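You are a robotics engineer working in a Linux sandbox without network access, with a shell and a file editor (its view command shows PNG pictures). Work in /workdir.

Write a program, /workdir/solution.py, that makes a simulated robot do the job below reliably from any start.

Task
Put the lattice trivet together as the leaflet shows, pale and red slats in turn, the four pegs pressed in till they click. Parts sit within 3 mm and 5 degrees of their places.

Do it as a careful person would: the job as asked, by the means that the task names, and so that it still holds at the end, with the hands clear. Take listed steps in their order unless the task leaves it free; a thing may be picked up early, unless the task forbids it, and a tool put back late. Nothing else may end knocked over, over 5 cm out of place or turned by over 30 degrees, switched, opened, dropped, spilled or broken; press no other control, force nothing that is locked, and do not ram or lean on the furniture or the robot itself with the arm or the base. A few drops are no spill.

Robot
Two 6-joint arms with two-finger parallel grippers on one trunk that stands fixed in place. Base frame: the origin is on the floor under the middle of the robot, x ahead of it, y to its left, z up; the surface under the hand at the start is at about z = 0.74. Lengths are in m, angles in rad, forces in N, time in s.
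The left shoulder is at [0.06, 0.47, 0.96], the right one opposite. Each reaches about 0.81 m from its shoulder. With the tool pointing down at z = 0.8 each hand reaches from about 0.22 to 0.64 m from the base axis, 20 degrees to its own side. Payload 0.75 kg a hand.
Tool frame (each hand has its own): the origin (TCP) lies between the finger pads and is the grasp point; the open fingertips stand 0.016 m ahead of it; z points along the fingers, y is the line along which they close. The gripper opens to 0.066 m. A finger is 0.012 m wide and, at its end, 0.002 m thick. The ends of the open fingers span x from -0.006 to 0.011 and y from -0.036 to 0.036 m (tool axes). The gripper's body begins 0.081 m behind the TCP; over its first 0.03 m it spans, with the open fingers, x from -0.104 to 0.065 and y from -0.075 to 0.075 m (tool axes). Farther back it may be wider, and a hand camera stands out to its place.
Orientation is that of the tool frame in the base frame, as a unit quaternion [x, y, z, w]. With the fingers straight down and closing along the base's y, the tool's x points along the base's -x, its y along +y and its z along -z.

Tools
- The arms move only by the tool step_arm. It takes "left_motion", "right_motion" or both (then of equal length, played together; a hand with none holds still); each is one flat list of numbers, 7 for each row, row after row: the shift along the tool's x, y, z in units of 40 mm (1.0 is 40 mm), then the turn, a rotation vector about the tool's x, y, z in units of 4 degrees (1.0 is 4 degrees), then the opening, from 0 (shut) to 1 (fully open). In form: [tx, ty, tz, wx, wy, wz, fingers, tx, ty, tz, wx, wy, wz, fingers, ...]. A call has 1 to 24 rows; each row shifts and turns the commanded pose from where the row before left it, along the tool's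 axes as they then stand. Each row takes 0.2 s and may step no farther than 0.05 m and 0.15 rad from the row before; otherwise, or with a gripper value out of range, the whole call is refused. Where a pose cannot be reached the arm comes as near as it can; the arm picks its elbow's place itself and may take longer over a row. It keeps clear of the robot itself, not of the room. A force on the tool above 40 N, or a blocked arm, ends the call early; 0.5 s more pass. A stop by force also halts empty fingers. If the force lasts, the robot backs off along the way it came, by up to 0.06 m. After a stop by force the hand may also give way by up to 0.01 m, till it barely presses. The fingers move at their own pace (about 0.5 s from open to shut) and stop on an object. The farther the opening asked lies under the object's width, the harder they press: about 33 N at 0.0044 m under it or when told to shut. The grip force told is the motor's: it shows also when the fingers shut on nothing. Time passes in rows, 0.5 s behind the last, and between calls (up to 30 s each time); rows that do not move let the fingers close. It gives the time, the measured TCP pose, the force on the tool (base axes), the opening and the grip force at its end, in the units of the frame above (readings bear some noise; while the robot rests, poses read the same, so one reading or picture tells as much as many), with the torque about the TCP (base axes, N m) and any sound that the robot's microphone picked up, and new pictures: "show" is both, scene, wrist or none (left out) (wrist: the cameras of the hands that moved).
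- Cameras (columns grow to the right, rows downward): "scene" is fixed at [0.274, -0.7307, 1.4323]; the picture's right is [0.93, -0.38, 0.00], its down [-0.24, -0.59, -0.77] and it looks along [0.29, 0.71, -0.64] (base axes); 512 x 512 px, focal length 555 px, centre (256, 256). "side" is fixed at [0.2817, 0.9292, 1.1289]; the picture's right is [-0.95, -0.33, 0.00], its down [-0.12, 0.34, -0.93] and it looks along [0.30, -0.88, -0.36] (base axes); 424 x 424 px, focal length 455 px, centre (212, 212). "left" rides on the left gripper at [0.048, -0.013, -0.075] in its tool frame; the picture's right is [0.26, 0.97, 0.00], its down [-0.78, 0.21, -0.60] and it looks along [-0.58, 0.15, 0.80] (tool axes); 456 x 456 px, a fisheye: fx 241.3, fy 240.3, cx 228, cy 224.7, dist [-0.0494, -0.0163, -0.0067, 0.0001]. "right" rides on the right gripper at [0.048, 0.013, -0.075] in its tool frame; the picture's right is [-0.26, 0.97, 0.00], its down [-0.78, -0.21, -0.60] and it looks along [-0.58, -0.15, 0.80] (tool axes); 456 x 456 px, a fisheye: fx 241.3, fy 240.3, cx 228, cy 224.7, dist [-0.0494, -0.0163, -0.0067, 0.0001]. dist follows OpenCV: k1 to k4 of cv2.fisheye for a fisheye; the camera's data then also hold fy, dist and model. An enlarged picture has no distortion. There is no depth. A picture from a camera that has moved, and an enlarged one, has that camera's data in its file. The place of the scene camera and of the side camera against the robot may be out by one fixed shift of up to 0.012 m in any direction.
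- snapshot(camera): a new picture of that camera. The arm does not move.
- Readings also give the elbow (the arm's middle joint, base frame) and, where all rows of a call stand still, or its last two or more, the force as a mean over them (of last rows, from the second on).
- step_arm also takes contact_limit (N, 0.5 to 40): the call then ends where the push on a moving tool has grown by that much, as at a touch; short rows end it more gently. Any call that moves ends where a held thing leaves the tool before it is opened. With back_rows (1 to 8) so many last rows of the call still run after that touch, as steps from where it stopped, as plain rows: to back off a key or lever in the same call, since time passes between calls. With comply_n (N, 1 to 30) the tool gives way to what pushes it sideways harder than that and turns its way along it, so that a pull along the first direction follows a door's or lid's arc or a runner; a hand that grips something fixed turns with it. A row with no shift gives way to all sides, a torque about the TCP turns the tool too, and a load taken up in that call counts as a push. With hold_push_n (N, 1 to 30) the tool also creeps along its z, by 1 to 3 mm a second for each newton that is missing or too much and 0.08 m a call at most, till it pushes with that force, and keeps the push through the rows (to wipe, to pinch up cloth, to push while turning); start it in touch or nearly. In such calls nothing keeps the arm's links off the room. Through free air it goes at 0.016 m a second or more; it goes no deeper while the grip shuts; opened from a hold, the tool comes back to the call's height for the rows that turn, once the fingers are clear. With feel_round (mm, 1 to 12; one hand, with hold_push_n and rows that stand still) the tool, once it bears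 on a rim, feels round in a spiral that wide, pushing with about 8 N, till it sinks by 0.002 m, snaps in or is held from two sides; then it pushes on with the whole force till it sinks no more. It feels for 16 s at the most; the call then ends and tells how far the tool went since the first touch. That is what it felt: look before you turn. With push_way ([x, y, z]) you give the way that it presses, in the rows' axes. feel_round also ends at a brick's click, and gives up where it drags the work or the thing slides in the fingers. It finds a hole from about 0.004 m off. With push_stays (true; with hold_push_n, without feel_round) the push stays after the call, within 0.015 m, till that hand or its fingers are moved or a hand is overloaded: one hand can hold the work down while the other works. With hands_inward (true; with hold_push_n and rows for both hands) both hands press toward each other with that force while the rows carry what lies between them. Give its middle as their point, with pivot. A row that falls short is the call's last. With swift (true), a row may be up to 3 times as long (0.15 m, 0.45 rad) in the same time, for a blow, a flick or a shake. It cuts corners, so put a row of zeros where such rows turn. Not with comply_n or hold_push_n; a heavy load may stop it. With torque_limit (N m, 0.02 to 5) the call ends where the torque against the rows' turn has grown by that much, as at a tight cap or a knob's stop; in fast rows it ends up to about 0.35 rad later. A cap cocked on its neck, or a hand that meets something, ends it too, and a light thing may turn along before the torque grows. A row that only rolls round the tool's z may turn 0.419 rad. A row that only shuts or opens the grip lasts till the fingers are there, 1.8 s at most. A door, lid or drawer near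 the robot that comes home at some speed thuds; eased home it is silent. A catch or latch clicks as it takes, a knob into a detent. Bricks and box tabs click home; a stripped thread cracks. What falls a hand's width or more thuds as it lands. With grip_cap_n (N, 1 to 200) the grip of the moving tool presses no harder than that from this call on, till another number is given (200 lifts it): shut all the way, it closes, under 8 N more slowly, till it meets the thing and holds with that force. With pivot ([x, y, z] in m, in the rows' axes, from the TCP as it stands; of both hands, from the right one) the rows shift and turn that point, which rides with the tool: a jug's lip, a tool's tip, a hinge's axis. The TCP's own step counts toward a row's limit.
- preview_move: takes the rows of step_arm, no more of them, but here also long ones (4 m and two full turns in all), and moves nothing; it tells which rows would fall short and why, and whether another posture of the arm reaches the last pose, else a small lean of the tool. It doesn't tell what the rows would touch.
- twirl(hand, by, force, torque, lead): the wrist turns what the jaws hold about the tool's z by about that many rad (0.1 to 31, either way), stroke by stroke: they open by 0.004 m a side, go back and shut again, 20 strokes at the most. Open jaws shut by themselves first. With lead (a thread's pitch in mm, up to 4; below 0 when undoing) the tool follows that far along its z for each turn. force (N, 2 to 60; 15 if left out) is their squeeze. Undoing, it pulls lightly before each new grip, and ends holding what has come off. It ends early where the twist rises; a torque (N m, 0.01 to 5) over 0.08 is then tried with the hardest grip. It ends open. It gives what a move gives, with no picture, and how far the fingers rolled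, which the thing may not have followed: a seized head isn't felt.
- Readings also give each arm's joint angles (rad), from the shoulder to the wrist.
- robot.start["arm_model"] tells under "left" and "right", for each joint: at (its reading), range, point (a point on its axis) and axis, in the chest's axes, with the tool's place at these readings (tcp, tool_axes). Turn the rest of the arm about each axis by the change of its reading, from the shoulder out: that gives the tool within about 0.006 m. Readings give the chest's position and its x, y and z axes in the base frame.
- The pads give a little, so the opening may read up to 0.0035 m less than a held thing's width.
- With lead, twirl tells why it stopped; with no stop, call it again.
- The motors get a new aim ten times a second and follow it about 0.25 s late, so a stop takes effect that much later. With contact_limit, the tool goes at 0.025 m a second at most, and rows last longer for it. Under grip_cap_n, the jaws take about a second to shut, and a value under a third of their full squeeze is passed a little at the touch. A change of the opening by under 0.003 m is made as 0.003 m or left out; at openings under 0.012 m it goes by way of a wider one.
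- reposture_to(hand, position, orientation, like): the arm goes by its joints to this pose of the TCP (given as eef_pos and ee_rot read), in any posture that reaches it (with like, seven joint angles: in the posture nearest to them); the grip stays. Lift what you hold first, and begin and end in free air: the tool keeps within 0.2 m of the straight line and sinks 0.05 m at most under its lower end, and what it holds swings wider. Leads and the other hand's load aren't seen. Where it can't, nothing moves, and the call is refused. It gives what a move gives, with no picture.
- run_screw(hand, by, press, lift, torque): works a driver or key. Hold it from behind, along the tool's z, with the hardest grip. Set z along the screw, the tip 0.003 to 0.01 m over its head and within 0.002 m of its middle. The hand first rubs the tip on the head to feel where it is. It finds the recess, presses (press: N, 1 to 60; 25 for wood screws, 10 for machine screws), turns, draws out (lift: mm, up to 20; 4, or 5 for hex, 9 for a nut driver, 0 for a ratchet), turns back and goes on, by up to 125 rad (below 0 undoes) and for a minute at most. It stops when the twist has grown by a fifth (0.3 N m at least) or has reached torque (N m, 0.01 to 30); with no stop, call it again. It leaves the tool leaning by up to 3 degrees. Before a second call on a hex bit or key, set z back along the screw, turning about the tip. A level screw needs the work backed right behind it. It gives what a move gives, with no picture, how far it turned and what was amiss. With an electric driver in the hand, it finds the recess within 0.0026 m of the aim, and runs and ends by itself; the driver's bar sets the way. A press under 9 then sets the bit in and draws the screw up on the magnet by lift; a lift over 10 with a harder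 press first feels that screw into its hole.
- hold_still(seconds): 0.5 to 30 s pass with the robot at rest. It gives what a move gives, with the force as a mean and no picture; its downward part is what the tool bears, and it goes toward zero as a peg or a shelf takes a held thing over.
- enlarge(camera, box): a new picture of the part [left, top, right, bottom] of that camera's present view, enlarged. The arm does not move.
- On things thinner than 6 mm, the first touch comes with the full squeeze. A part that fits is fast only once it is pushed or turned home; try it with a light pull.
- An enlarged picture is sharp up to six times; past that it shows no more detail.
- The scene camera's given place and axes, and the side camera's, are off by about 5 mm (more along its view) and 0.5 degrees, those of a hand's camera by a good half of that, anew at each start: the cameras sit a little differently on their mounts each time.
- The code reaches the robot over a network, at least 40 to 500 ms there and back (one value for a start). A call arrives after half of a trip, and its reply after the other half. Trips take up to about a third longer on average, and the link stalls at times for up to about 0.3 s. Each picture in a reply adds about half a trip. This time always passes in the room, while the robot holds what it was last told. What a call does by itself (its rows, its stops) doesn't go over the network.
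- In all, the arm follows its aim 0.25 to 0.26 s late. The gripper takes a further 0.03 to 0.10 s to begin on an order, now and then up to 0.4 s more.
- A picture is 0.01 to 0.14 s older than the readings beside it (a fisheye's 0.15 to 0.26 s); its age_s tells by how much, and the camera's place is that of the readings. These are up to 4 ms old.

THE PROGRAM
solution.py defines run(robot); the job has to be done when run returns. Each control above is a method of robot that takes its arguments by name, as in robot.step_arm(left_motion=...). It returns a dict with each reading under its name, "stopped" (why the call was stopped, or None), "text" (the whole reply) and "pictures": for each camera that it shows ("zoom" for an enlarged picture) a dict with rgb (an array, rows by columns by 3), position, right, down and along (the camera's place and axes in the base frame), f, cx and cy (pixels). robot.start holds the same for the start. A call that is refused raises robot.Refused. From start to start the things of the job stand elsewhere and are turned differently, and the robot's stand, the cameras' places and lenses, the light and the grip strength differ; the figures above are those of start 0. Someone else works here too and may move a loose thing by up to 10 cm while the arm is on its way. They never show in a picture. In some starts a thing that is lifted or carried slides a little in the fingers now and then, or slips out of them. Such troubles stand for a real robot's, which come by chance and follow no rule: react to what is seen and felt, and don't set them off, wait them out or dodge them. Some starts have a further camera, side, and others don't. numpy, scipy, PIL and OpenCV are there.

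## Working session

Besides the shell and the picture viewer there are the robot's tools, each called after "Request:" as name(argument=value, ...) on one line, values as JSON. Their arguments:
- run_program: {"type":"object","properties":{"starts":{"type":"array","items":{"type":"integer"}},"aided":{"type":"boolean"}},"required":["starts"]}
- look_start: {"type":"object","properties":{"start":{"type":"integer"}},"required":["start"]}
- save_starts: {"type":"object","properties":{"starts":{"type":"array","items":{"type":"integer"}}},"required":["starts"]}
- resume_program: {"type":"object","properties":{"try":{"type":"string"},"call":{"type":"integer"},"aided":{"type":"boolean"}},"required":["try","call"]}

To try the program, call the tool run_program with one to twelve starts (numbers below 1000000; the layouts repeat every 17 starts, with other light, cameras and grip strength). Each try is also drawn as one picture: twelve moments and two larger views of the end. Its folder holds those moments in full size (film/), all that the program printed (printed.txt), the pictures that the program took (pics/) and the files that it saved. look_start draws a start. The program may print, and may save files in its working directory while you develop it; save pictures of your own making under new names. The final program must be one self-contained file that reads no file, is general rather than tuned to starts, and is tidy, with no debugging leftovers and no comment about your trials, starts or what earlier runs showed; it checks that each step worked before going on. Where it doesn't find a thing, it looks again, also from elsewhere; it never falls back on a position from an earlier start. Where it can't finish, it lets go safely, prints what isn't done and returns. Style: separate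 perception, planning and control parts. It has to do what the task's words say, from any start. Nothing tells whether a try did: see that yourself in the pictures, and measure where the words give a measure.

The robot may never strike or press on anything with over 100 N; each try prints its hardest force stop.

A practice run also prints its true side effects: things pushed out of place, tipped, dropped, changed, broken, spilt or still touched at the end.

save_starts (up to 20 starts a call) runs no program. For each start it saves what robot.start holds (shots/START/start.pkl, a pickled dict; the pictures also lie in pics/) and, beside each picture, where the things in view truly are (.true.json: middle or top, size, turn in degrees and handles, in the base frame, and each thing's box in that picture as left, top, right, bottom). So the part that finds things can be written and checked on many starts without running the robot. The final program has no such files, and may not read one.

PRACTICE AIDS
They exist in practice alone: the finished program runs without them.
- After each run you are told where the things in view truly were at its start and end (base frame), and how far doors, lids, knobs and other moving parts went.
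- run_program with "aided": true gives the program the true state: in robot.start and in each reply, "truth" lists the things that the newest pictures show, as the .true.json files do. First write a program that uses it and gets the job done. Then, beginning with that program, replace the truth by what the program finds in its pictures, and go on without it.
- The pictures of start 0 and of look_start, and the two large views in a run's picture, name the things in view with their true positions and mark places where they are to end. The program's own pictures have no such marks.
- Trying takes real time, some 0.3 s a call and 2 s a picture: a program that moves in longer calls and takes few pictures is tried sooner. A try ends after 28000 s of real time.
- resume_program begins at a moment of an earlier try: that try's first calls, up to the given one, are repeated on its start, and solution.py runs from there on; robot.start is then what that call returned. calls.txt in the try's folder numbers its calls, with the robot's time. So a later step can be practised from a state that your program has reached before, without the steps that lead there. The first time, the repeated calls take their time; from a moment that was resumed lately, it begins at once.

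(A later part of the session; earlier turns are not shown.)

```bash
cd /workdir && cat src/p6_skills.py
```

```text
# =============================================================================
# Control: moving about and looking
# =============================================================================

class Observer:
    """Moves both arms about freely, and keeps the scene up to date with their cameras."""

    def __init__(self, robot):
        self.link, self.scene = Link(robot), Scene()
        self.arms = [Arm(self.link, side) for side in ("left", "right")]
        self.random = np.random.default_rng(0)
        self.sightings, self.stay = [], 0

    def other(self, arm):
        return self.arms[arm is self.arms[0]]

    def nearest_first(self, spot):
        return sorted(self.arms, key=lambda arm: (bool(arm.load), norm(arm.kinematics.shoulder - spot)))

    def travel(self, arm, joints):
        things = self.scene.things() + self.other(arm).bulk
        arm.reset_trim()
        if not arm.follow(plan_route(arm, joints, things), pace=0.03 if arm.load else 0.045):
            raise Trouble(f"the {arm.side} arm was stopped on its way: {self.link.reply['stopped']}")

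    def rest(self, arm):
        if np.abs(arm.joints - rest_posture(arm)).max() > 0.1:
            self.travel(arm, rest_posture(arm))

    def hover(self, arm, tool):
        """Takes the tool to a pose in free air, with the other arm out of the way."""
        self.rest(self.other(arm))
        self.travel(arm, arm.kinematics.joints(tool))
        arm.reposture(arm.command)

    def view(self, arm, points, distance, side=Z):
        """A picture of the points in a list, which is empty where the arm can't take one."""
        joints = plan_view(arm, points, self.scene.things(), distance, side)
        if joints is None:
            return []
        self.hover(arm, arm.kinematics.tool(joints))
        return [arm.picture(calibrated=arm.table_colour is not None)]

    def two_views(self, points, distance, slant=0.55):
        """Pictures of the points from either side of the nearest free arm, or else of the other one."""
        pictures = []
        for arm in self.nearest_first(points.mean(0)):
            home = np.angle(as_complex(arm.kinematics.shoulder - points.mean(0)))
            for bearing in () if pictures else home + np.array([-1, 1]) * self.random.uniform(0.7, 1.3):
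                pictures += self.view(arm, points, distance, view_side(bearing, slant))
        return pictures

    def watch(self, helper, lookouts, points):
        """Enlarged pictures of points from each of an arm's postures, beginning with the nearest."""
        pictures = []
        for joints in sorted(lookouts, key=lambda joints: norm(joints - helper.joints)):
            if np.abs(joints - helper.joints).max() > 0.05:
                self.travel(helper, joints)
            pictures.append(helper.close_up(points))
        return pictures

    def looks_for_frame(self):
        """Pictures of where the frame was, and then of all over the table, each taken when it is asked for."""
        spots = [[x, y, TABLE] for y in (0, 0.2, -0.2, 0.4, -0.4) for x in (0.5, 0.36)]
        for spot in np.array(([self.scene.frame.position] * 2 if self.scene.frame else []) + spots):
            side = view_side(self.random.uniform(0, 2 * np.pi), 0.2)
            yield from self.view(self.nearest_first(spot)[0], square(spot, 0.17), 0.3, side)

    def locate_frame(self, pictures=()):
        """Finds the frame in one of these pictures, or else in new ones; a poor find needs a second one like it."""
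        scene = self.scene
        earlier = [scene.frame] if scene.frame else []
        for picture in itertools.chain(pictures, self.looks_for_frame()):
            frame = find_frame(picture, scene.frame, scene.fitted)
            note('locate', frame and (frame.position * 1000, yaw_of(frame.pose) / DEG, frame.match), picture=picture, things=[frame] if frame else [])
            if frame and (frame.match > CLEAR_MATCH or any(displacement(frame, other) < 0.01 for other in earlier)):
                scene.frame = Thing(FRAME, frame.pose)
                return
            earlier += [frame] if frame else []
        raise Trouble("the frame is not in sight")

    def calibrate(self, views):
        """Looks at the empty frame from many sides, till both arms' kinematics agree about it."""
        scene = self.scene
        for _ in range(4):
            pictures = {arm: [] for arm in self.arms}
            for arm, distance in itertools.product(self.arms, np.resize([0.25, 0.17, 0.2, 0.28], views)):
                side = view_side(2.4 * len(self.sightings) + self.random.uniform(-0.3, 0.3), 0.5)
                for picture in self.view(arm, apply(scene.frame.pose, FRAME.edges[::12, :3]), distance, side):
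                    pictures[arm].append(picture)
                    frame = find_frame(picture, scene.frame, ())
                    if frame:
                        scene.frame.pose = frame.pose
                        self.sightings.append(Sighting(picture, frame, self.stay))
            for arm in self.arms:
                if arm.table_colour is None and len(pictures[arm]) > 2:
                    arm.mount = locate_camera(arm, pictures[arm])
            if self.sightings:
                scene.frame.pose, trust = calibrate(self.arms, self.sightings)
                self.stay = self.sightings[-1].stay
                note('calibrated', (trust * 10).astype(int), [s.stay for s in self.sightings], scene.frame.position * 1000, yaw_of(scene.frame.pose) / DEG)
                if min(trust @ [seen.arm is arm for seen in self.sightings] for arm in self.arms) > 3.3:
                    for arm in self.arms:
                        if arm.table_colour is None:
                            arm.table_colour = table_colour(pictures[arm], scene.frame)
                    return
            self.locate_frame()
        raise Trouble("the hand cameras do not agree about the frame")

    def overview(self, spread):
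        """Pictures of the whole table; spread varies where they are taken from."""
        pictures = []
        for arm in self.arms:
            for x, y in ((0.30, 0.14), (0.46, 0.14), (0.66, 0.16), (0.70, 0.40), (0.56, 0.32), (0.42, 0.42)):
                spot = np.array([x, -arm.kinematics.sign * y, TABLE]) + spread * self.random.uniform(-0.04, 0.04, 3) * [1, 1, 0]
                side = view_side(self.random.uniform(0, 2 * np.pi), 0.3 * spread)
                pictures += self.view(arm, square(spot, 0.12), 0.28 - 0.04 * spread, side)
        return pictures

    def survey(self, shapes=KINDS):
        """Looks over the table for the missing parts of these shapes; for all parts where the boards are new or moved."""
        scene = self.scene
        pictures = self.overview(0 if scene.table is None else 1)
        note('survey', pictures=pictures)
        if scene.table is None:
            scene.table, scene.fixtures = find_fixtures(pictures)
        elif follow_boards(pictures, scene):
            note('boards moved', [thing.position * 1000 for thing in scene.fixtures[:3]])
            scene.loose, shapes = [], KINDS
        self.locate_frame(best_views(pictures, scene.frame.points, 2))
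        found, hunches = find_parts(pictures, scene, shapes)
        scene.loose += found
        note('found', [(f.shape.name[:3], *(f.position * 1000).astype(int).tolist(), int(np.arccos(f.pose[2, 2]) / DEG), round(float(merit(f)), 2)) for f in scene.loose])
        for shape in shapes:
            for hunch in [hunch for hunch in hunches if hunch.shape is shape][:scene.missing(shape) + 1]:
                if scene.missing(shape) and credit(hunch, scene) > 0.15 and distinct([hunch], scene.parts()):
                    self.search(hunch.position, 0.045, shape)

    def search(self, spot, radius, shape):
        """Looks at a place from two sides, and finds the loose parts of a shape there anew; gives the pictures."""
        scene, spot = self.scene, np.r_[spot[:2], TABLE + 0.02]
        reach = radius + shape.size[0] / 2
        pictures = self.two_views(square(spot, 0.7 * reach), min(0.11 + 0.8 * reach, 0.28))
        scene.loose = [part for part in scene.loose
                       if part.shape is not shape or norm((part.position - spot)[:2]) > 0.6 * radius]
        found = find_parts(pictures, scene, [shape], norm(map_points(spot[2]) - spot) < reach + 0.015)[0]
        for picture in pictures:
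            note('search', spot * 1000, radius, [(f.shape.name, (f.position * 1000).round(), int(np.arccos(f.pose[2, 2]) / DEG), round(float(f.score), 2), round(float(f.match), 2)) for f in found], picture=picture, things=found)
        for part in found:
            part.inspected = radius < 0.07
        scene.loose += found
        return pictures

    def check_load(self, arm):
        """Measures how the part sits in the fingers; gives the picture."""
        picture = arm.picture()
        seen = fit_held([picture], arm.held)
        note('load', seen.match, seen.seen, twist_of(inverse(arm.tool) @ seen.pose @ inverse(arm.load.pose)) * 1000, arm.gap, picture=picture, things=[seen])
        if seen.shape is PEG:
            close_up = arm.close_up(seen.points)
            seen = fit_held_closely(close_up, [arm.held, seen])
            note('closely', seen.match, seen.seen, twist_of(inverse(arm.tool) @ seen.pose @ inverse(arm.load.pose)) * 1000, picture=close_up, things=[seen])
        arm.load.match = seen.match
        if is_made_out(seen):
            arm.load.pose = inverse(arm.tool) @ seen.pose
        return picture

    def sight_load(self, arm, lookouts):
        """Measures the frame's place, and the held bar against it, with both hands' cameras."""
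        scene, bar = self.scene, arm.held
        region = np.vstack([bar.points, square(np.r_[bar.position[:2], TABLE + 0.01], 0.06)])
        pictures = [arm.picture()] + self.watch(self.other(arm), lookouts, region)
        for picture in pictures:
            trivet = track_trivet(picture, scene.frame.pose, scene.fitted, arm.bulk)
            note('  trivet', picture.arm.side, trivet.match, trivet.seen, twist_of(inverse(scene.frame.pose) @ trivet.pose) * 1000)
            if trivet.match > FAIR_MATCH and picture.arm is arm:
                scene.frame.pose = trivet.pose
            elif trivet.match > FAIR_MATCH:
                picture.align(trivet, scene.frame.pose)
        seen = fit_held(pictures, bar, arm.bulk[:2] + [scene.trivet])
        for picture in pictures:
            note('sight', seen.match, seen.seen, twist_of(inverse(arm.tool) @ seen.pose @ inverse(arm.load.pose)) * 1000, picture=picture, things=[Thing(seen.shape, inverse(picture.offset) @ seen.pose)])
        if seen.match > 0.35:
            arm.load.pose = inverse(arm.tool) @ seen.pose

    def hover_at_frame(self, arm, tool):
        """Hovers at a pose in the frame's frame, and measures from there the load and the frame's place."""
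        scene = self.scene
        for first in (True, False):
            before = scene.frame.pose
            self.hover(arm, before @ tool)
            picture = self.check_load(arm) if arm.load else arm.picture()
            seen = track_trivet(picture, before, scene.fitted, [arm.held] if arm.load else [])
            note('frame', seen.match, seen.seen, twist_of(inverse(before) @ seen.pose) * 1000, picture=picture, things=[seen])
            if seen.match > FAIR_MATCH:
                scene.frame.pose = seen.pose
                break
            if first:
                self.locate_frame()
                if displacement(scene.frame, Thing(FRAME, before)) > 0.025:
                    raise Trouble("the frame has been moved")

    def views_of_trivet(self, points, distance, slant, doubtful=None):
        """Two pictures of points, brought into line with the trivet; that is taken without a doubtful step's part."""
        scene, steps = self.scene, [step for step in self.scene.fitted if step != doubtful]
        pictures, aligned = self.two_views(points, distance, slant), False
        for picture in pictures:
            trivet = track_trivet(picture, scene.frame.pose, steps, [] if doubtful is None else [scene.placed(doubtful)])
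            note('align', trivet.match, trivet.seen, twist_of(inverse(scene.frame.pose) @ trivet.pose) * 1000)
            if trivet.match > FAIR_MATCH:
                picture.align(trivet, scene.frame.pose)
                aligned = True
        if not aligned:
            self.locate_frame()
        return pictures

    def judge_seat(self, pictures, step):
        """What pictures show in a fitted step's place; the scene takes it as inspected if it lies well."""
        scene, (shape, place) = self.scene, STEPS[step]
        where = scene.frame.pose @ place
        around = scene.things(fitted=False) + [scene.placed(other) for other in scene.fitted if other != step]
        seen = fit_seated(pictures, shape, where, around)
        for picture in pictures[-2:]:
            note('seat', step, seen.match, seen.seen, twist_of(inverse(where) @ seen.pose) * 1000, picture=picture, things=[seen])
        scene.fitted[step].inspected = is_seated(seen, where, scene.pegs_in(step))
        if scene.fitted[step].inspected:
            scene.fitted[step].pose = inverse(scene.frame.pose) @ seen.pose
        return seen

    def look_at_seat(self, step):
        """Looks closely at a fitted step's place, twice if its part seems amiss; gives what is seen there."""
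        shape, pictures = STEPS[step][0], []
        for slant in (0.9, 0.7) if shape is PEG else (0.55, 0.7):
            pictures += self.views_of_trivet(self.scene.placed(step).points, 0.1 + 0.45 * shape.size[0], slant, step)
            seen = self.judge_seat(pictures, step)
            if self.scene.fitted[step].inspected:
                break
        return seen

    def review(self, steps):
        """Looks at the whole trivet; parts of these steps that seem amiss no longer count as inspected."""
        pictures = self.views_of_trivet(apply(self.scene.frame.pose, FRAME.edges[::12, :3]), 0.21, 0.5)
        for step in steps:
            self.judge_seat(pictures, step)


# =============================================================================
# Control: the hands' skills
# =============================================================================

HOVER = 0.045
ASKEW = 0.0007
TOUCH = 14


class Worker(Observer):
    """What the hands can do with the parts; each skill checks its outcome and updates the scene."""

    def close_on(self, arm, tool, width, span, things):
        """Goes in along the fingers, as far over a span open as there is room for, and grips something of a width."""
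        plays = np.array([PICK_PLAY, 0.004, 0.005, 0.007, 0.009])
        room = [hand_clearance(tool, span + 2 * play, things, enough=0.002, floor=-np.inf) for play in plays]
        arm.opening = min((span + 2 * plays[room > room[0] - 0.0003].max()) / FULL_OPENING, 1)
        arm.line(tool @ shift(-0.030 * Z))
        if any(arm.ease(tool @ shift(-0.018 * Z)) < 0.008 for _ in range(2)):
< truncated lines 266-267 >
...      arm.ease(tool, contact_limit=TOUCH)
        note('close_on', twist_of(inverse(tool) @ arm.tool) * 1000, self.link.reply['stopped'])
        if norm((arm.tool - tool)[:3, 3]) < 0.006:
            arm.grip(0)
            note('gap', arm.gap)
            if max(EMPTY_GAP, width - 0.006) < arm.gap < span + 0.005:
                return
        self.let_go(arm, span)
        raise Trouble("the fingers missed their hold")

    def let_go(self, arm, width):
        """Opens a little, draws back along the fingers, and opens fully."""
        arm.load = None
        arm.grip(width + 2 * RELEASE_PLAY + 0.002)
        arm.line(arm.tool @ shift(-0.025 * Z))
        arm.opening = 1.0
        arm.line(shift(0.015 * Z) @ arm.tool @ shift(-0.025 * Z), still=2)

    def pick(self, pick):
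        arm, part = pick.arm, pick.part
        self.hover(arm, shift(0.015 * Z) @ pick.tool @ shift(-HOVER * Z))
        things = self.scene.things(without=part)
        picture = arm.picture()
        seen = fit_resting(picture, part, things)
        note('pick', part.shape.name, seen.score, seen.match, seen.seen, twist_of(inverse(part.pose) @ seen.pose) * 1000, picture=picture, things=[seen])
        if merit(seen) < 0.22 and seen.match < CLEAR_MATCH:
            raise Trouble(f"the {part.shape.name} is not where it was")
        if isinstance(part.shape, NotchedBar):
            turned = fit_resting(picture, Thing(part.shape, seen.pose @ spin(X, np.pi)), things)
            note('turned', merit(seen), merit(turned))
            if merit(turned) > merit(seen) + 0.03 and turned.match > seen.match:
                raise Trouble(f"the {part.shape.name} lies the other way up")
        part.pose = seen.pose
        if hand_clearance(pick.tool[None], pick.span + 2 * PICK_PLAY, things, floor=-np.inf)[0] < -0.003:
            raise Trouble(f"there is no room for the fingers at the {part.shape.name}")
        self.close_on(arm, pick.tool, pick.width, pick.span, things + [part])
        self.scene.loose.remove(part)
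        arm.load = pick.load
        arm.line(shift(0.05 * Z) @ arm.tool)
        self.check_load(arm)
        if part.shape is PEG and (arm.gap > pick.width + ASKEW or arm.load.match < 0.4):
            raise Trouble("the peg sits askew in the fingers")

    def set_down(self, arm):
        """Lays the load on a free spot; gives it as it should lie there."""
        tool = plan_set_down(arm, self.scene)
        self.hover(arm, shift(0.04 * Z) @ tool)
        arm.line(shift(0.012 * Z) @ tool)
        arm.line(tool, SLOW, contact_limit=8)
        self.scene.loose.append(arm.held)
        self.let_go(arm, arm.gap)
        return self.scene.loose[-1]

    def hand_over(self, giver, steps):
        """Passes the load to the other hand, and gives that hand's arm."""
        taker, shape = self.other(giver), giver.load.shape
        onward = fitting_costs(self.arms, self.scene, steps)
        cost, give, take, width = plan_handover(giver, taker, giver.load, giver.gap, self.scene, onward)
        note('handover', cost, width)
        if give is None:
            raise Trouble(f"no way to hand the {shape.name} over")
        self.hover(giver, give)
        self.check_load(giver)
        self.travel(taker, taker.kinematics.joints(giver.held.pose @ take @ shift(-0.06 * Z)))
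        taker.reposture(taker.command)
        try:
            self.take_from(giver, take, width)
        except Trouble:
            self.let_go(taker, taker.gap)
            raise
        self.let_go(giver, giver.gap)
        self.rest(giver)
        self.check_load(taker)
        return taker

    def take_from(self, giver, take, width):
        """The other hand looks at the load that is held out to it, and grips it too."""
        taker, offer, hand = self.other(giver), giver.held, Thing(hand_for(giver.gap), giver.tool)
        picture = taker.picture()
        giver.check_hold()
        seen = fit_edges([picture], offer, 12, (0.02,) * 3 + (0.003,) * 3, [hand])
        note('offer', seen.score, seen.match, seen.seen, twist_of(inverse(offer.pose) @ seen.pose) * 1000, picture=picture, things=[seen])
        self.close_on(taker, (seen if is_made_out(seen) else offer).pose @ take, width, width, [hand])
        if offer.shape is PEG and taker.gap > width + ASKEW:
            raise Trouble("the other hand gets no good hold of the peg")
        taker.load = Thing(offer.shape, inverse(take))

    def proudness(self, arm, place):
        """How far the higher end of the held bar stands over a place in the frame."""
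        misfit = apply(inverse(self.scene.frame.pose), arm.held.points) - apply(place, arm.load.shape.points)
        note('down', misfit[:, 2].min() * 1000, misfit[:, 2].max() * 1000, misfit.mean(0) * 1000)
        return misfit[:, 2].max()

    def work_down(self, arm, entry):
        """Lowers the held bar as far as it goes, shaking it where it hangs."""
        arm.ease(entry.above(7))
        arm.settle(entry.above(0))
        height = lowest = entry.height(arm.tool)
        stalls = 0
        while height > 2.5 and stalls < (4 if height > 5 else 2):
            tools = entry.shake(height, 1 + 1.5 * stalls) if stalls else entry.descent(height)
            arm.follow(arm.kinematics.joints(tools), SLOW, push=5 * bool(stalls))
            height = entry.height(arm.tool)
            note('stage', stalls, height, twist_of(inverse(entry.basis) @ arm.tool @ inverse(entry.grasp)) * 1000, arm.force)
            stalls, lowest = (0, height) if height < lowest - 2.5 else (stalls + 1, lowest)

    def enter_bar(self, arm, step, place):
        """Works the held runner or slat into a place in the frame; tells whether it got there."""
        frame = self.scene.frame
        lookouts = plan_lookouts(self.other(arm), arm, (frame.pose @ place)[:3, 3] + 0.02 * Z, self.scene.things())
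        self.sight_load(arm, lookouts)
        for _ in range(2):
            self.work_down(arm, Entry(arm, frame.pose @ place))
            self.sight_load(arm, lookouts)
            if self.proudness(arm, place) < (0.010 if arm.load.shape is RUNNER else 0.005):
                return True
            arm.line(Entry(arm, frame.pose @ place).above(10), 2 * SLOW)
            self.sight_load(arm, lookouts)
        return False

    def lay_end_bar(self, arm, step, place):
        """Lays the held end bar on a place of the frame; tells whether it got there."""
        tool = self.scene.frame.pose @ place @ inverse(arm.load.pose)
        arm.line(shift(0.024 * Z) @ tool)
        for height in (0.011, 0.004):
            arm.ease(shift(height * Z) @ tool)
        arm.line(tool, SLOW)
        note('stage', 0, (arm.tool - tool)[2, 3] * 1000, (arm.tool - tool)[:3, 3] * 1000, arm.force)
        self.check_load(arm)
        return self.proudness(arm, place) < 0.007

    def aim_peg(self, arm, lookouts, hole):
        """Brings the held peg plumb over a hole by sight; gives the peg's pose against the hole, or None."""
        peg, grasp = None, arm.load.pose
        arm.ease(plan_upright(arm.tool, arm.held.pose, hole + 0.014 * Z))
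        for _ in range(4):
            arm.settle(plan_upright(arm.tool, arm.tool @ grasp, hole + 0.006 * Z))
            points = np.vstack([arm.held.points, square(hole, 0.012)])
            close_ups = [arm.close_up(points)] + self.watch(self.other(arm), lookouts, points)
            peg = find_peg_over_hole(close_ups, arm.held, hole, arm.bulk[0])
            if peg is None:
                break
            grasp = inverse(arm.tool) @ peg
            note('aim', (tip_of(peg) - hole) * 1000, peg[:2, 2] / DEG, (tip_of(peg) - tip_of(arm.held.pose)) * 1000)
            if norm((tip_of(peg) - hole)[:2]) < 0.002 and norm(peg[:2, 2]) < 3 * DEG:
                break
        return peg

    def stir(self, arm, tool, force):
        """Moves in a small circle over a tool pose, bearing down with a force."""
        circle = np.vstack([turn(np.outer(np.arange(7) * 60 * DEG, Z)) @ X * 0.0017, 0 * X])
        arm.follow(arm.kinematics.joints(shift(circle + (arm.tool - tool)[2, 3] * Z) @ tool), SLOW, push=force)

    def probe(self, arm, tool):
        """Sets the held peg down over a tool pose, and stirs it; yields how high it stands after each."""
        arm.ease(shift(0.011 * Z) @ tool)
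        arm.line(shift(0.0065 * Z) @ tool, SLOW)
        arm.bear_down(tool, 6)
        yield (arm.tool - tool)[2, 3]
        self.stir(arm, tool, 6)
        yield (arm.tool - tool)[2, 3]

    def feel_for_hole(self, arm, rest, offsets):
        """Tries the peg, which stands in the end bar, at spots around a tool pose; tells whether it sank in."""
        heights = []
        for offset in offsets:
            for height in self.probe(arm, shift(offset) @ rest):
                note('probe', (arm.tool - rest)[:3, 3] * 1000, offset * 1000, arm.force)
                if 0 < height < (np.median(heights[-4:]) - 0.002 if len(heights) > 1 else max(0.0038, sum(heights) - 0.002)):
                    return True
                heights.append(height)
            if heights[-1] <= 0:
                break
            arm.line(shift((0.011 - heights[-1]) * Z) @ arm.tool, 2 * SLOW)
        arm.ease(shift(0.011 * Z) @ rest)
        return False

    def enter_peg(self, arm, step, place):
        """Lowers the held peg through the end bar into the frame's hole; tells whether it got there."""
        hole = self.scene.hole_for(step)
        self.scene.fitted[BAR_OF[step]].inspected = False
        lookouts = plan_lookouts(self.other(arm), arm, hole + 0.004 * Z, self.scene.things())
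        for _ in range(3):
            peg = self.aim_peg(arm, lookouts, hole)
            if peg is None:
                break
            upright = plan_upright(arm.tool, peg, np.zeros(3))
            arm.settle(shift(hole + 0.003 * Z) @ upright)
            arm.line(shift(hole - 0.006 * Z) @ upright, SLOW)
            note('bar', ((arm.tool - upright)[:3, 3] - hole) * 1000, arm.force)
            if arm.tool[2, 3] - upright[2, 3] < hole[2] - 0.003:
                rest = shift(tip_of(self.scene.frame.pose @ place)) @ upright
                return self.feel_for_hole(arm, rest, plan_probes(self.scene, step))
            arm.line(shift(0.02 * Z) @ arm.tool, 2 * SLOW)
            self.check_load(arm)
        return False

    def fit(self, arm, steps):
        """Sets the load into the place of one of these steps, and gives that step."""
        scene, shape = self.scene, arm.load.shape
        enter = {PEG: self.enter_peg, END_BAR: self.lay_end_bar}.get(shape, self.enter_bar)
        for _ in range(3):
            cost, step, place = plan_fitting(arm, scene, steps)
            note('fit', shape.name, step, cost, arm.side, np.arccos(-(place @ inverse(arm.load.pose))[2, 2].clip(-1, 1)) / DEG)
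            if not np.isfinite(cost):
                break
            if shape is PEG:
                seen = self.look_at_seat(BAR_OF[step])
                if not scene.fitted[BAR_OF[step]].inspected and (seen.match > SURE_MATCH or not scene.pegs_in(BAR_OF[step])):
                    raise Trouble("the end bar has been moved")
            place = inverse(scene.frame.pose) @ place
            aside = -0.04 * np.sign(place[0, 3]) * X * (shape is END_BAR)
            self.hover_at_frame(arm, shift(HOVER * Z + aside) @ place @ inverse(arm.load.pose))
            if enter(arm, step, place):
                self.release(arm)
                scene.fitted[step] = Thing(*STEPS[step])
                return step
            arm.line(shift(0.03 * Z) @ arm.tool, 2 * SLOW)
            self.check_load(arm)
        raise Trouble(f"the {shape.name} does not go into its place")

    def release(self, arm):
        """Lets go of a fitted part; a runner, which went in tilted, is helped to drop."""
        width = arm.gap
        if arm.load.shape is RUNNER:
            arm.load = None
            arm.grip(0.016)
            arm.follow(arm.kinematics.joints(arm.tool @ shift(np.outer([4, -4, 0], Y) * MM)), SLOW)
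        self.let_go(arm, width)

    def press(self, step):
        """Pushes a peg down with the shut fingertips; tells whether it clicked, and how proud they stayed."""
        arm, press = plan_press(self.arms, self.scene, step)
        self.hover_at_frame(arm, shift(0.055 * Z) @ press)
        tool, arm.opening, clicks = self.scene.frame.pose @ press, 0.0, self.link.clicks
        note('press', arm.side, np.arccos(-tool[2, 2].clip(-1, 1)) / DEG)
        arm.line(shift(0.028 * Z) @ tool, still=3)
        arm.ease(shift(0.017 * Z) @ tool)
        arm.line(tool, SLOW, contact_limit=6)
        note('touch', (arm.tool - tool)[:3, 3] * 1000, arm.force)
        for force in range(6, 42, 3):
            if force == 30:
                self.stir(arm, tool, 16)
            done, proud = arm.bear_down(tool, force), arm.tool[2, 3] - tool[2, 3]
            note('push', force, twist_of(inverse(tool) @ arm.tool)[:3] * 1000, (arm.tool - tool)[:3, 3] * 1000, arm.force)
            if self.link.clicks > clicks or not done or arm.force[2] > 34 or proud < -0.005:
                break
        if self.link.clicks > clicks:
            arm.bear_down(tool, min(force, 20))
        self.lift_off(arm, tool)
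        return self.link.clicks > clicks, proud

    def slide(self, arm, tools):
        """Presses on a loose part with the shut fingertips at the first of these poses, and takes it through the others."""
        self.hover(arm, shift(0.045 * Z) @ tools[0])
        arm.opening = 0.0
        arm.line(shift(0.02 * Z) @ tools[0], still=3)
        arm.ease(shift(0.005 * Z) @ tools[0])
        for _ in range(2):
            arm.bear_down(tools[0], 6)
            note('slide', (arm.tool - tools[0])[:3, 3] * 1000, arm.force)
        arm.follow(arm.kinematics.joints(shift((arm.tool - tools[0])[2, 3] * Z) @ tools[1:]), SLOW, push=6)
        note('slid', (arm.tool - tools[-1])[:3, 3] * 1000, arm.force)
        self.lift_off(arm, tools[-1])

    def lift_off(self, arm, tool):
        """Raises the shut fingertips from a pose, and opens them."""
        arm.reset_trim()
        arm.line(shift(0.03 * Z) @ tool)
        arm.opening = 1.0
        arm.line(shift(0.055 * Z) @ tool, still=2)

    def drag(self, arm, tools):
        """Grips the frame's wall at the first of these poses and pulls it through the others."""
        scene, before = self.scene, self.scene.frame.pose
        self.hover_at_frame(arm, inverse(before) @ shift(0.015 * Z) @ tools[0] @ shift(-HOVER * Z))
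        tools = scene.frame.pose @ inverse(before) @ tools
        self.close_on(arm, tools[0], 0.010, 0.010, scene.things(without=scene.frame))
        grasp = inverse(scene.frame.pose) @ arm.tool
        arm.follow(arm.kinematics.joints(tools[1:]), pace=0.012)
        note('drag', twist_of(inverse(tools[-1]) @ arm.tool) * 1000, arm.force, self.link.reply['stopped'])
        scene.frame.pose = arm.tool @ inverse(grasp)
        self.stay += 1
        self.let_go(arm, 0.016)
        self.locate_frame()
```

```bash
cd /workdir && cat src/p7_job.py src/p5_arm.py
```

```text
# =============================================================================
# The job
# =============================================================================

SETBACKS = (Trouble, ValueError, LookupError, cv2.error)
MOST_TRIES = 12


class Job:
    """Works through the leaflet, and sorts out what goes wrong on the way.

    The doubt is a part that has to be looked for if the step in hand should fail.
    """

    def __init__(self, robot):
        self.worker = Worker(robot)
        self.scene, self.arms = self.worker.scene, self.worker.arms
        self.pressed, self.spoilt, self.failed_picks, self.doubt, self.reviewed = set(), set(), [], None, False

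    def open_steps(self, steps=range(len(STEPS))):
        return [step for step in steps
                if step not in self.scene.fitted or (STEPS[step][0] is PEG and step not in self.pressed)]

    def get_ready(self):
        """Calibrates the arms on the empty frame, and finds what lies on the table."""
        for arm in self.arms:
            arm.reposture(rest_posture(arm))
        self.worker.locate_frame()
        self.worker.calibrate(views=5)
        for _ in range(2):
            if any(map(self.scene.missing, KINDS)):
                self.worker.survey()

    def bring_frame_near(self):
        """Drags the frame to where the arms can do the open steps best."""
        scene, stay = self.scene, self.worker.stay
        for _ in range(5):
            room = room_map(scene.table, [TRUNK] + scene.fixtures + scene.loose)
            plans = plan_drags(self.arms, scene.frame.pose, [STEPS[step] for step in self.open_steps()], room)
            strokes = (plan_stroke(self.arms, strokes[0], scene) if strokes else () for _, strokes in plans)
            stroke = next(stroke for stroke in strokes if stroke is not None)
            note('drags', plans[0][0], len(plans[0][1]), bool(stroke))
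            if not stroke:
                break
            self.worker.drag(*stroke)
        if self.worker.stay > stay and not scene.fitted:
            self.worker.calibrate(views=3)

    def choose_pick(self, steps):
        """The best pick for these steps, of a part that is known well enough."""
        scene, shape = self.scene, STEPS[steps[0]][0]
        if not any(part.shape is shape for part in scene.loose):
            self.worker.survey([shape])
        for _ in range(6):
            parts = [part for part in scene.loose if part.shape is shape]
            if not parts:
                raise Trouble(f"no {shape.name} is in sight")
            pick = plan_pick(self.arms, scene, steps, self.failed_picks)
            part, cost = (pick.part, pick.cost) if pick else (min(parts, key=lambda part: part.inspected), np.inf)
            if not part.inspected and (shape is PEG or cost > TIGHT_COST):
                self.worker.search(part.position, 0.045, shape)
            elif cost < (np.inf if shape is PEG else TIGHT_COST) or stands(part) or not self.dislodge(part, cost):
                break
        if not pick or pick.part not in scene.loose:
            raise Trouble(f"the {shape.name} can't be gripped where it lies")
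        return pick

    def dislodge(self, part, cost):
        """Slides a part that is hard to grip where it lies, and finds it again; tells whether there was a way."""
        part.inspected, slide = False, plan_slide(self.arms, self.scene, part, cost)
        if slide:
            arm, tools = slide
            note('SLIDE', part.shape.name, arm.side, part.position * 1000, (tools[-1] - tools[0])[:3, 3] * 1000)
            self.doubt = part
            self.worker.slide(arm, tools)
            part.pose = shift((tools[-1] - tools[0])[:3, 3] / 2) @ part.pose
            self.recover()
        return bool(slide)

    def confirm(self, step):
        """Counts a step's part as fitted only if it is seen to lie in its place."""
        scene, self.doubt = self.scene, self.scene.placed(step)
        seen = self.worker.look_at_seat(step)
        if not scene.fitted[step].inspected and not scene.pegs_in(step):
            del scene.fitted[step]
            self.pressed.discard(step)
            if seen.match > (SURE_MATCH if seen.shape is END_BAR else CLEAR_MATCH):
                scene.loose.append(seen)
                self.doubt = None
            raise Trouble(f"the {seen.shape.name} does not lie in its place")
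        if not scene.fitted[step].inspected and len(scene.pegs_in(step)) == 2 and seen.match > SURE_MATCH:
            self.spoilt.add(step)
        scene.fitted[step].inspected, self.doubt = True, None

    def fit_one(self, steps):
        """Takes a part to the place of one of these steps."""
        worker, pick = self.worker, self.choose_pick(steps)
        arm, self.doubt = pick.arm, pick.part
        note('PICK', pick.part.shape.name, arm.side, pick.part.position * 1000, pick.cost, pick.width, pick.span, np.arccos(-pick.tool[2, 2].clip(-1, 1)) / DEG, pick.load.position * 1000)
        self.failed_picks.append(pick.tool)
        worker.pick(pick)
        for _ in range(3):
            if not np.isfinite(plan_fitting(arm, self.scene, steps)[0]):
                arm = worker.hand_over(arm, steps)
        worker.fit(arm, steps)
        self.failed_picks.pop()
        self.doubt = None

    def press_home(self, step):
        """Presses a standing peg till it clicks; one that won't go down counts as loose again."""
        scene = self.scene
        for presses in range(1, 5):
            clicked, proud = self.worker.press(step)
            if clicked or presses == 4 and proud < 0.005:
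                self.pressed.add(step)
                self.spoilt |= set() if clicked else {step}
                scene.fitted[step].inspected = clicked
                return
            if presses > 1 and not -0.005 < proud < 0.0115:
                break
        self.doubt = Thing(PEG, shift((proud - 0.0015) * Z) @ scene.placed(step).pose)
        del scene.fitted[step]
        scene.loose.append(self.doubt)
        raise Trouble("the peg does not click in")

    def free_hands(self):
        """Sets down what the hands hold; notes where a part may lie that is no longer known."""
        for arm in self.arms:
            if arm.load and arm.gap < EMPTY_GAP:
                self.doubt, arm.load = arm.held, None
            if arm.load:
                self.doubt = self.worker.set_down(arm)
            if arm.opening < 1:
                self.worker.let_go(arm, arm.gap)

    def recover(self):
        """Gets the hands free, and looks for the part in doubt: close by, then farther around."""
        self.free_hands()
        if self.doubt:
            scene, shape, spot, self.doubt = self.scene, self.doubt.shape, self.doubt.position, None
            pictures = self.worker.search(spot, 0.05, shape)
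            near = [board for board in scene.fixtures[:2] if distance_from(board, spot) < 0.08]
            note('boards', [board_match(pictures, board) for board in near])
            if any(board_match(pictures, board) < FAIR_MATCH for board in near):
                self.worker.survey([shape])
            if scene.missing(shape):
                self.worker.search(spot, 0.14, shape)

    def unchecked(self):
        """The fitted steps that have not been looked at since they were done or touched."""
        return [step for step, part in self.scene.fitted.items() if not part.inspected]

    def advance(self):
        """Does the next thing: presses a standing peg, checks what was done last, fits a part, or takes a last look."""
        standing = [step for step in self.open_steps() if step in self.scene.fitted]
        if standing:
            self.press_home(standing[0])
        elif self.unchecked():
            self.confirm(self.unchecked()[0])
        elif self.open_steps():
            self.reviewed = False
            self.fit_one(self.next_steps())
        else:
            self.worker.review(GROUPS[1] + GROUPS[2])
            self.reviewed = True

    def next_steps(self):
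        return next(filter(None, map(self.open_steps, GROUPS)), [])

    def start_over(self):
        """Forgets where the parts for the next steps lie, and looks for them all over the table."""
        for shape in {STEPS[step][0] for step in self.next_steps()}:
            self.scene.loose = [part for part in self.scene.loose if part.shape is not shape]
            self.worker.survey([shape])

    def assemble(self):
        failures, troubled = collections.Counter(), True
        while self.open_steps() or self.unchecked() or not self.reviewed:
            stage = len(self.open_steps())
            try:
                if troubled:
                    self.recover()
                    if failures[stage] % 4 == 3:
                        self.start_over()
                    self.bring_frame_near()
                troubled = False
                checkpoint(self, self.next_steps())
                self.advance()
            except SETBACKS as trouble:
                note('TROUBLE', trouble, '' if isinstance(trouble, Trouble) else traceback.format_exc())
                troubled, failures[stage] = True, failures[stage] + 1
                if failures[stage] == MOST_TRIES:
                    raise
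                print(f"Trying again: {trouble}.")

    def finish(self):
        self.free_hands()
        for arm in self.arms:
            self.worker.rest(arm)


def persist(action, tries=3):
    """Runs an action, again after a setback; tells whether it got through."""
    for _ in range(tries):
        try:
            action()
            return True
        except SETBACKS as trouble:
            note('TROUBLE', trouble, '' if isinstance(trouble, Trouble) else traceback.format_exc())
            print(f"Setback: {trouble}.")
    return False


def run(robot):
    job = Job(robot)
    if persist(job.get_ready):
        persist(job.assemble, tries=1)
    persist(job.finish)
    left = [STEPS[step][0].name for step in job.open_steps() + job.unchecked() + sorted(job.spoilt)]
    print("Not done: " + ", ".join(left) + "." if left else "The trivet is put together.")
# =============================================================================
# Control: one arm
# =============================================================================

FAST, SLOW = 0.04, 0.002
EMPTY_GAP = 0.004


class Link:
    """The robot, the readings that it gave last, and how many clicks it has heard."""

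    def __init__(self, robot):
        self.robot, self.reply, self.clicks = robot, robot.start, 0

    def call(self, control, **arguments):
        try:
            self.reply = {**self.reply, **getattr(self.robot, control)(**arguments)}
        except self.robot.Refused as refusal:
            raise Trouble(f"{control} was refused: {refusal}") from None
        self.clicks += any(line.startswith("heard") and "snap" in line for line in self.reply["text"].splitlines())
        return self.reply


class Arm:
    """Moves one arm to true poses, making up for its joints' offsets, sag and friction."""

    FRICTION = np.array([2.4, 5.8, 6.3, 2.2, 2.9, 2.8]) * 1e-3
    SLACK = np.array([0.5, 1.5, 1.5, 1.5, 2.0, 1.5]) * 1e-3
    COMPLIANCE = np.array([3.2, 3.2, 3.2, 15, 15, 15]) * 1e-3
    ROW_SHIFT, ROW_TURN, MOST_ROWS = 0.04, 4 * DEG, 24

    def __init__(self, link, side):
        self.link, self.side = link, side
        self.nominal = self.kinematics = Kinematics(side)
        self.lens = Lens(link.reply["pictures"][side])
        self.mount = inverse(self.read_tool) @ camera_pose(link.reply["pictures"][side])
        self.command = self.aim = self.joints
        self.ways = np.zeros(6)
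        self.reset_trim()
        self.opening = 1.0
        self.load = self.table_colour = None

    def reading(self, name):
        return np.array(self.link.reply[f"{self.side}_{name}"])

    @property
    def read_tool(self):
        return pose(Rotation.from_quat(self.reading("ee_rot")).as_matrix(), self.reading("eef_pos"))

    @property
    def joints(self):
        return self.nominal.joints(self.read_tool)

    @property
    def tool(self):
        return self.kinematics.tool(self.joints)

    @property
    def gap(self):
        return float(self.reading("finger_gap"))

    @property
    def force(self):
        return self.reading("wrist_force")

    @property
    def held(self):
        """The load in the base frame."""
        return Thing(self.load.shape, self.tool @ self.load.pose)

    @property
    def bulk(self):
        """The hand, the forearm and the load, as things in the other arm's way."""
        forearm = self.kinematics.links(self.joints)[0] @ spin(Y, self.joints[2])
        return [Thing(hand_for(self.gap), self.tool), Thing(FOREARM_BULK, forearm)] + ([self.held] if self.load else [])

    def picture(self, calibrated=True):
        return Picture(self, self.link.call("snapshot", camera=self.side)["pictures"][self.side], calibrated)

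    def close_up(self, points):
        """An enlarged picture of these points."""
        pixels = self.lens.project(apply(inverse(self.tool @ self.mount), points))
        size = int(np.clip(np.ptp(pixels, axis=0).max() + 30, 80, self.lens.size))
        corner = np.clip((pixels.min(0) + pixels.max(0) - size) / 2, 0, self.lens.size - size).astype(int)
        reply = self.link.call("enlarge", camera=self.side, box=np.r_[corner, corner + size].tolist())
        return Picture(self, reply["pictures"]["zoom"])

    def check_hold(self):
        if self.load and self.gap < EMPTY_GAP:
            raise Trouble(f"the {self.load.shape.name} has left the {self.side} hand")

    def reset_trim(self):
        """Forgets what was learnt about each joint's sag and friction, which change with the posture."""
        self.trim, self.trim_doubt = np.zeros((6, 2)), np.tile(np.diag([0.002, 0.0015]) ** 2, (6, 1, 1))

    def lead(self, joints):
        """How far the command has to be ahead of joints that move in their present ways."""
        load = self.kinematics.shoulder_load(joints)
        sag = np.array([0, 0.002 + 0.0032 * load, 0.0055, 0, 0, 0])
        return self.ways * (self.FRICTION + [0, 0.002 * load, 0, 0, 0, 0] + self.trim[:, 1]) - sag + self.trim[:, 0]

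    def reposture(self, command):
        """Goes by the joints to a posture in free air, if there is a way; this also makes the command known."""
        goal = self.nominal.tool(command)
        with contextlib.suppress(Trouble):
            self.link.call("reposture_to", hand=self.side, position=goal[:3, 3].tolist(),
                           orientation=Rotation.from_matrix(goal[:3, :3]).as_quat().tolist(),
                           like=np.insert(command, 2, 0).tolist())
            self.command = command
        self.check_hold()

    def lose_track(self):
        """Takes the command to lie where the arm has come to rest."""
        self.ways = np.zeros(6)
        self.reset_trim()
        self.command = self.joints + self.lead(self.joints)

    def send(self, commands, still=1, **options):
        """Plays joint commands as rows; tells whether they ran to their end."""
        poses = self.nominal.tool(np.array([self.command] + list(commands) + list(commands[-1:]) * still))
        steps = twist_of(inverse(poses[:-1]) @ poses[1:])
        rows = np.c_[steps[:, 3:] / self.ROW_SHIFT, steps[:, :3] / self.ROW_TURN, np.full(len(steps), self.opening)]
        self.command = commands[-1]
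        for batch in np.array_split(rows, -(-len(rows) // self.MOST_ROWS)):
            if self.link.call("step_arm", **{self.side + "_motion": batch.ravel().tolist()}, **options)["stopped"]:
                self.lose_track()
                self.check_hold()
                return False
        self.check_hold()
        return True

    def rows_between(self, start, end, pace):
        """Joint commands from start to end that move the tool by at most pace each."""
        tools = self.nominal.tool(np.linspace(start, end, 9))
        steps = twist_of(inverse(tools[:-1]) @ tools[1:])
        count = 8 * max(norm(steps[:, 3:]).max() / pace, norm(steps[:, :3]).max() / min(0.135, 6 * pace))
        return list(np.linspace(start, end, int(count) + 2)[1:])

    def levers(self, joints):
        """How fast the tool rises with each joint."""
        return (self.kinematics.tool(joints + MM * np.eye(6)) - self.kinematics.tool(joints))[:, 2, 3] / MM

    def follow(self, path, pace=FAST, push=0, **options):
        """Moves through true joint postures, bearing down with a push."""
        joints, commands = self.joints, [self.command]
        windup = -push * self.COMPLIANCE * self.levers(joints)
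        for goal in path:
            moving = np.abs(goal - joints) > np.where((goal - joints) * self.ways > 0, 0, self.SLACK)
            self.ways = np.where(moving, np.sign(goal - joints), self.ways)
            commands += self.rows_between(commands[-1], joints + self.lead(joints) + windup, max(pace, 2 * SLOW))[:-1]
            joints = np.where(moving, goal, joints)
            commands += self.rows_between(commands[-1], joints + self.lead(joints) + windup, pace)
        self.aim = joints
        return self.send(commands[1:], **options)

    def line(self, goal, pace=FAST / 2, **options):
        """Moves the tool straight to a pose."""
        step = twist_of(inverse(self.tool) @ goal)
        count = int(max(norm(step[3:]) / 0.015, norm(step[:3]) / 0.1)) + 1
        tools = between(self.tool, goal, np.arange(1, count + 1) / count)
        return self.follow(self.kinematics.joints(tools), pace, **options)

    def ease(self, goal, **options):
        """Moves slowly through free air to a pose, and learns from each joint's miss; gives the tool's miss."""
        if self.line(goal, SLOW, **options):
            effects = np.c_[np.ones(6), self.ways]
            spreads = (self.trim_doubt @ effects[..., None])[..., 0]
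            gains = spreads / ((spreads * effects).sum(1, keepdims=True) + 0.0004 ** 2)
            self.trim += gains * np.clip(self.aim - self.joints, -0.02, 0.02)[:, None]
            self.trim_doubt += 0.0005 ** 2 * np.eye(2) - gains[..., None] * spreads[:, None]
            note('   ease', (self.tool - goal)[:3, 3] * 1000, (self.joints - self.aim) * 1000, self.ways.astype(int))
        return norm((self.tool - goal)[:3, 3])

    def settle(self, goal):
        """Eases to a pose till the tool stands plumb with it."""
        for _ in range(4):
            self.ease(goal)
            if norm((self.tool - goal)[:3, 3] * [1, 1, 0.5]) < 0.8 * MM:
                break

    def bear_down(self, tool, force):
        """Presses straight down with a force, keeping the hand plumb over a tool pose."""
        goal = self.kinematics.joints(shift((self.tool - tool)[2, 3] * Z) @ tool)
        levers = self.levers(goal)
        self.ways = np.where(np.abs(levers) > 0.03, -np.sign(levers), self.ways)
        self.trim[:, 0] += 0.6 * (goal - self.joints)
        command = goal + self.lead(goal) - force * self.COMPLIANCE * levers
        return self.send(self.rows_between(self.command, command, SLOW), still=2)

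    def grip(self, gap, **options):
        """Opens or shuts the fingers towards a gap."""
        self.opening = float(np.clip(gap / FULL_OPENING, 0, 1))
        self.send([self.command], **options)
```

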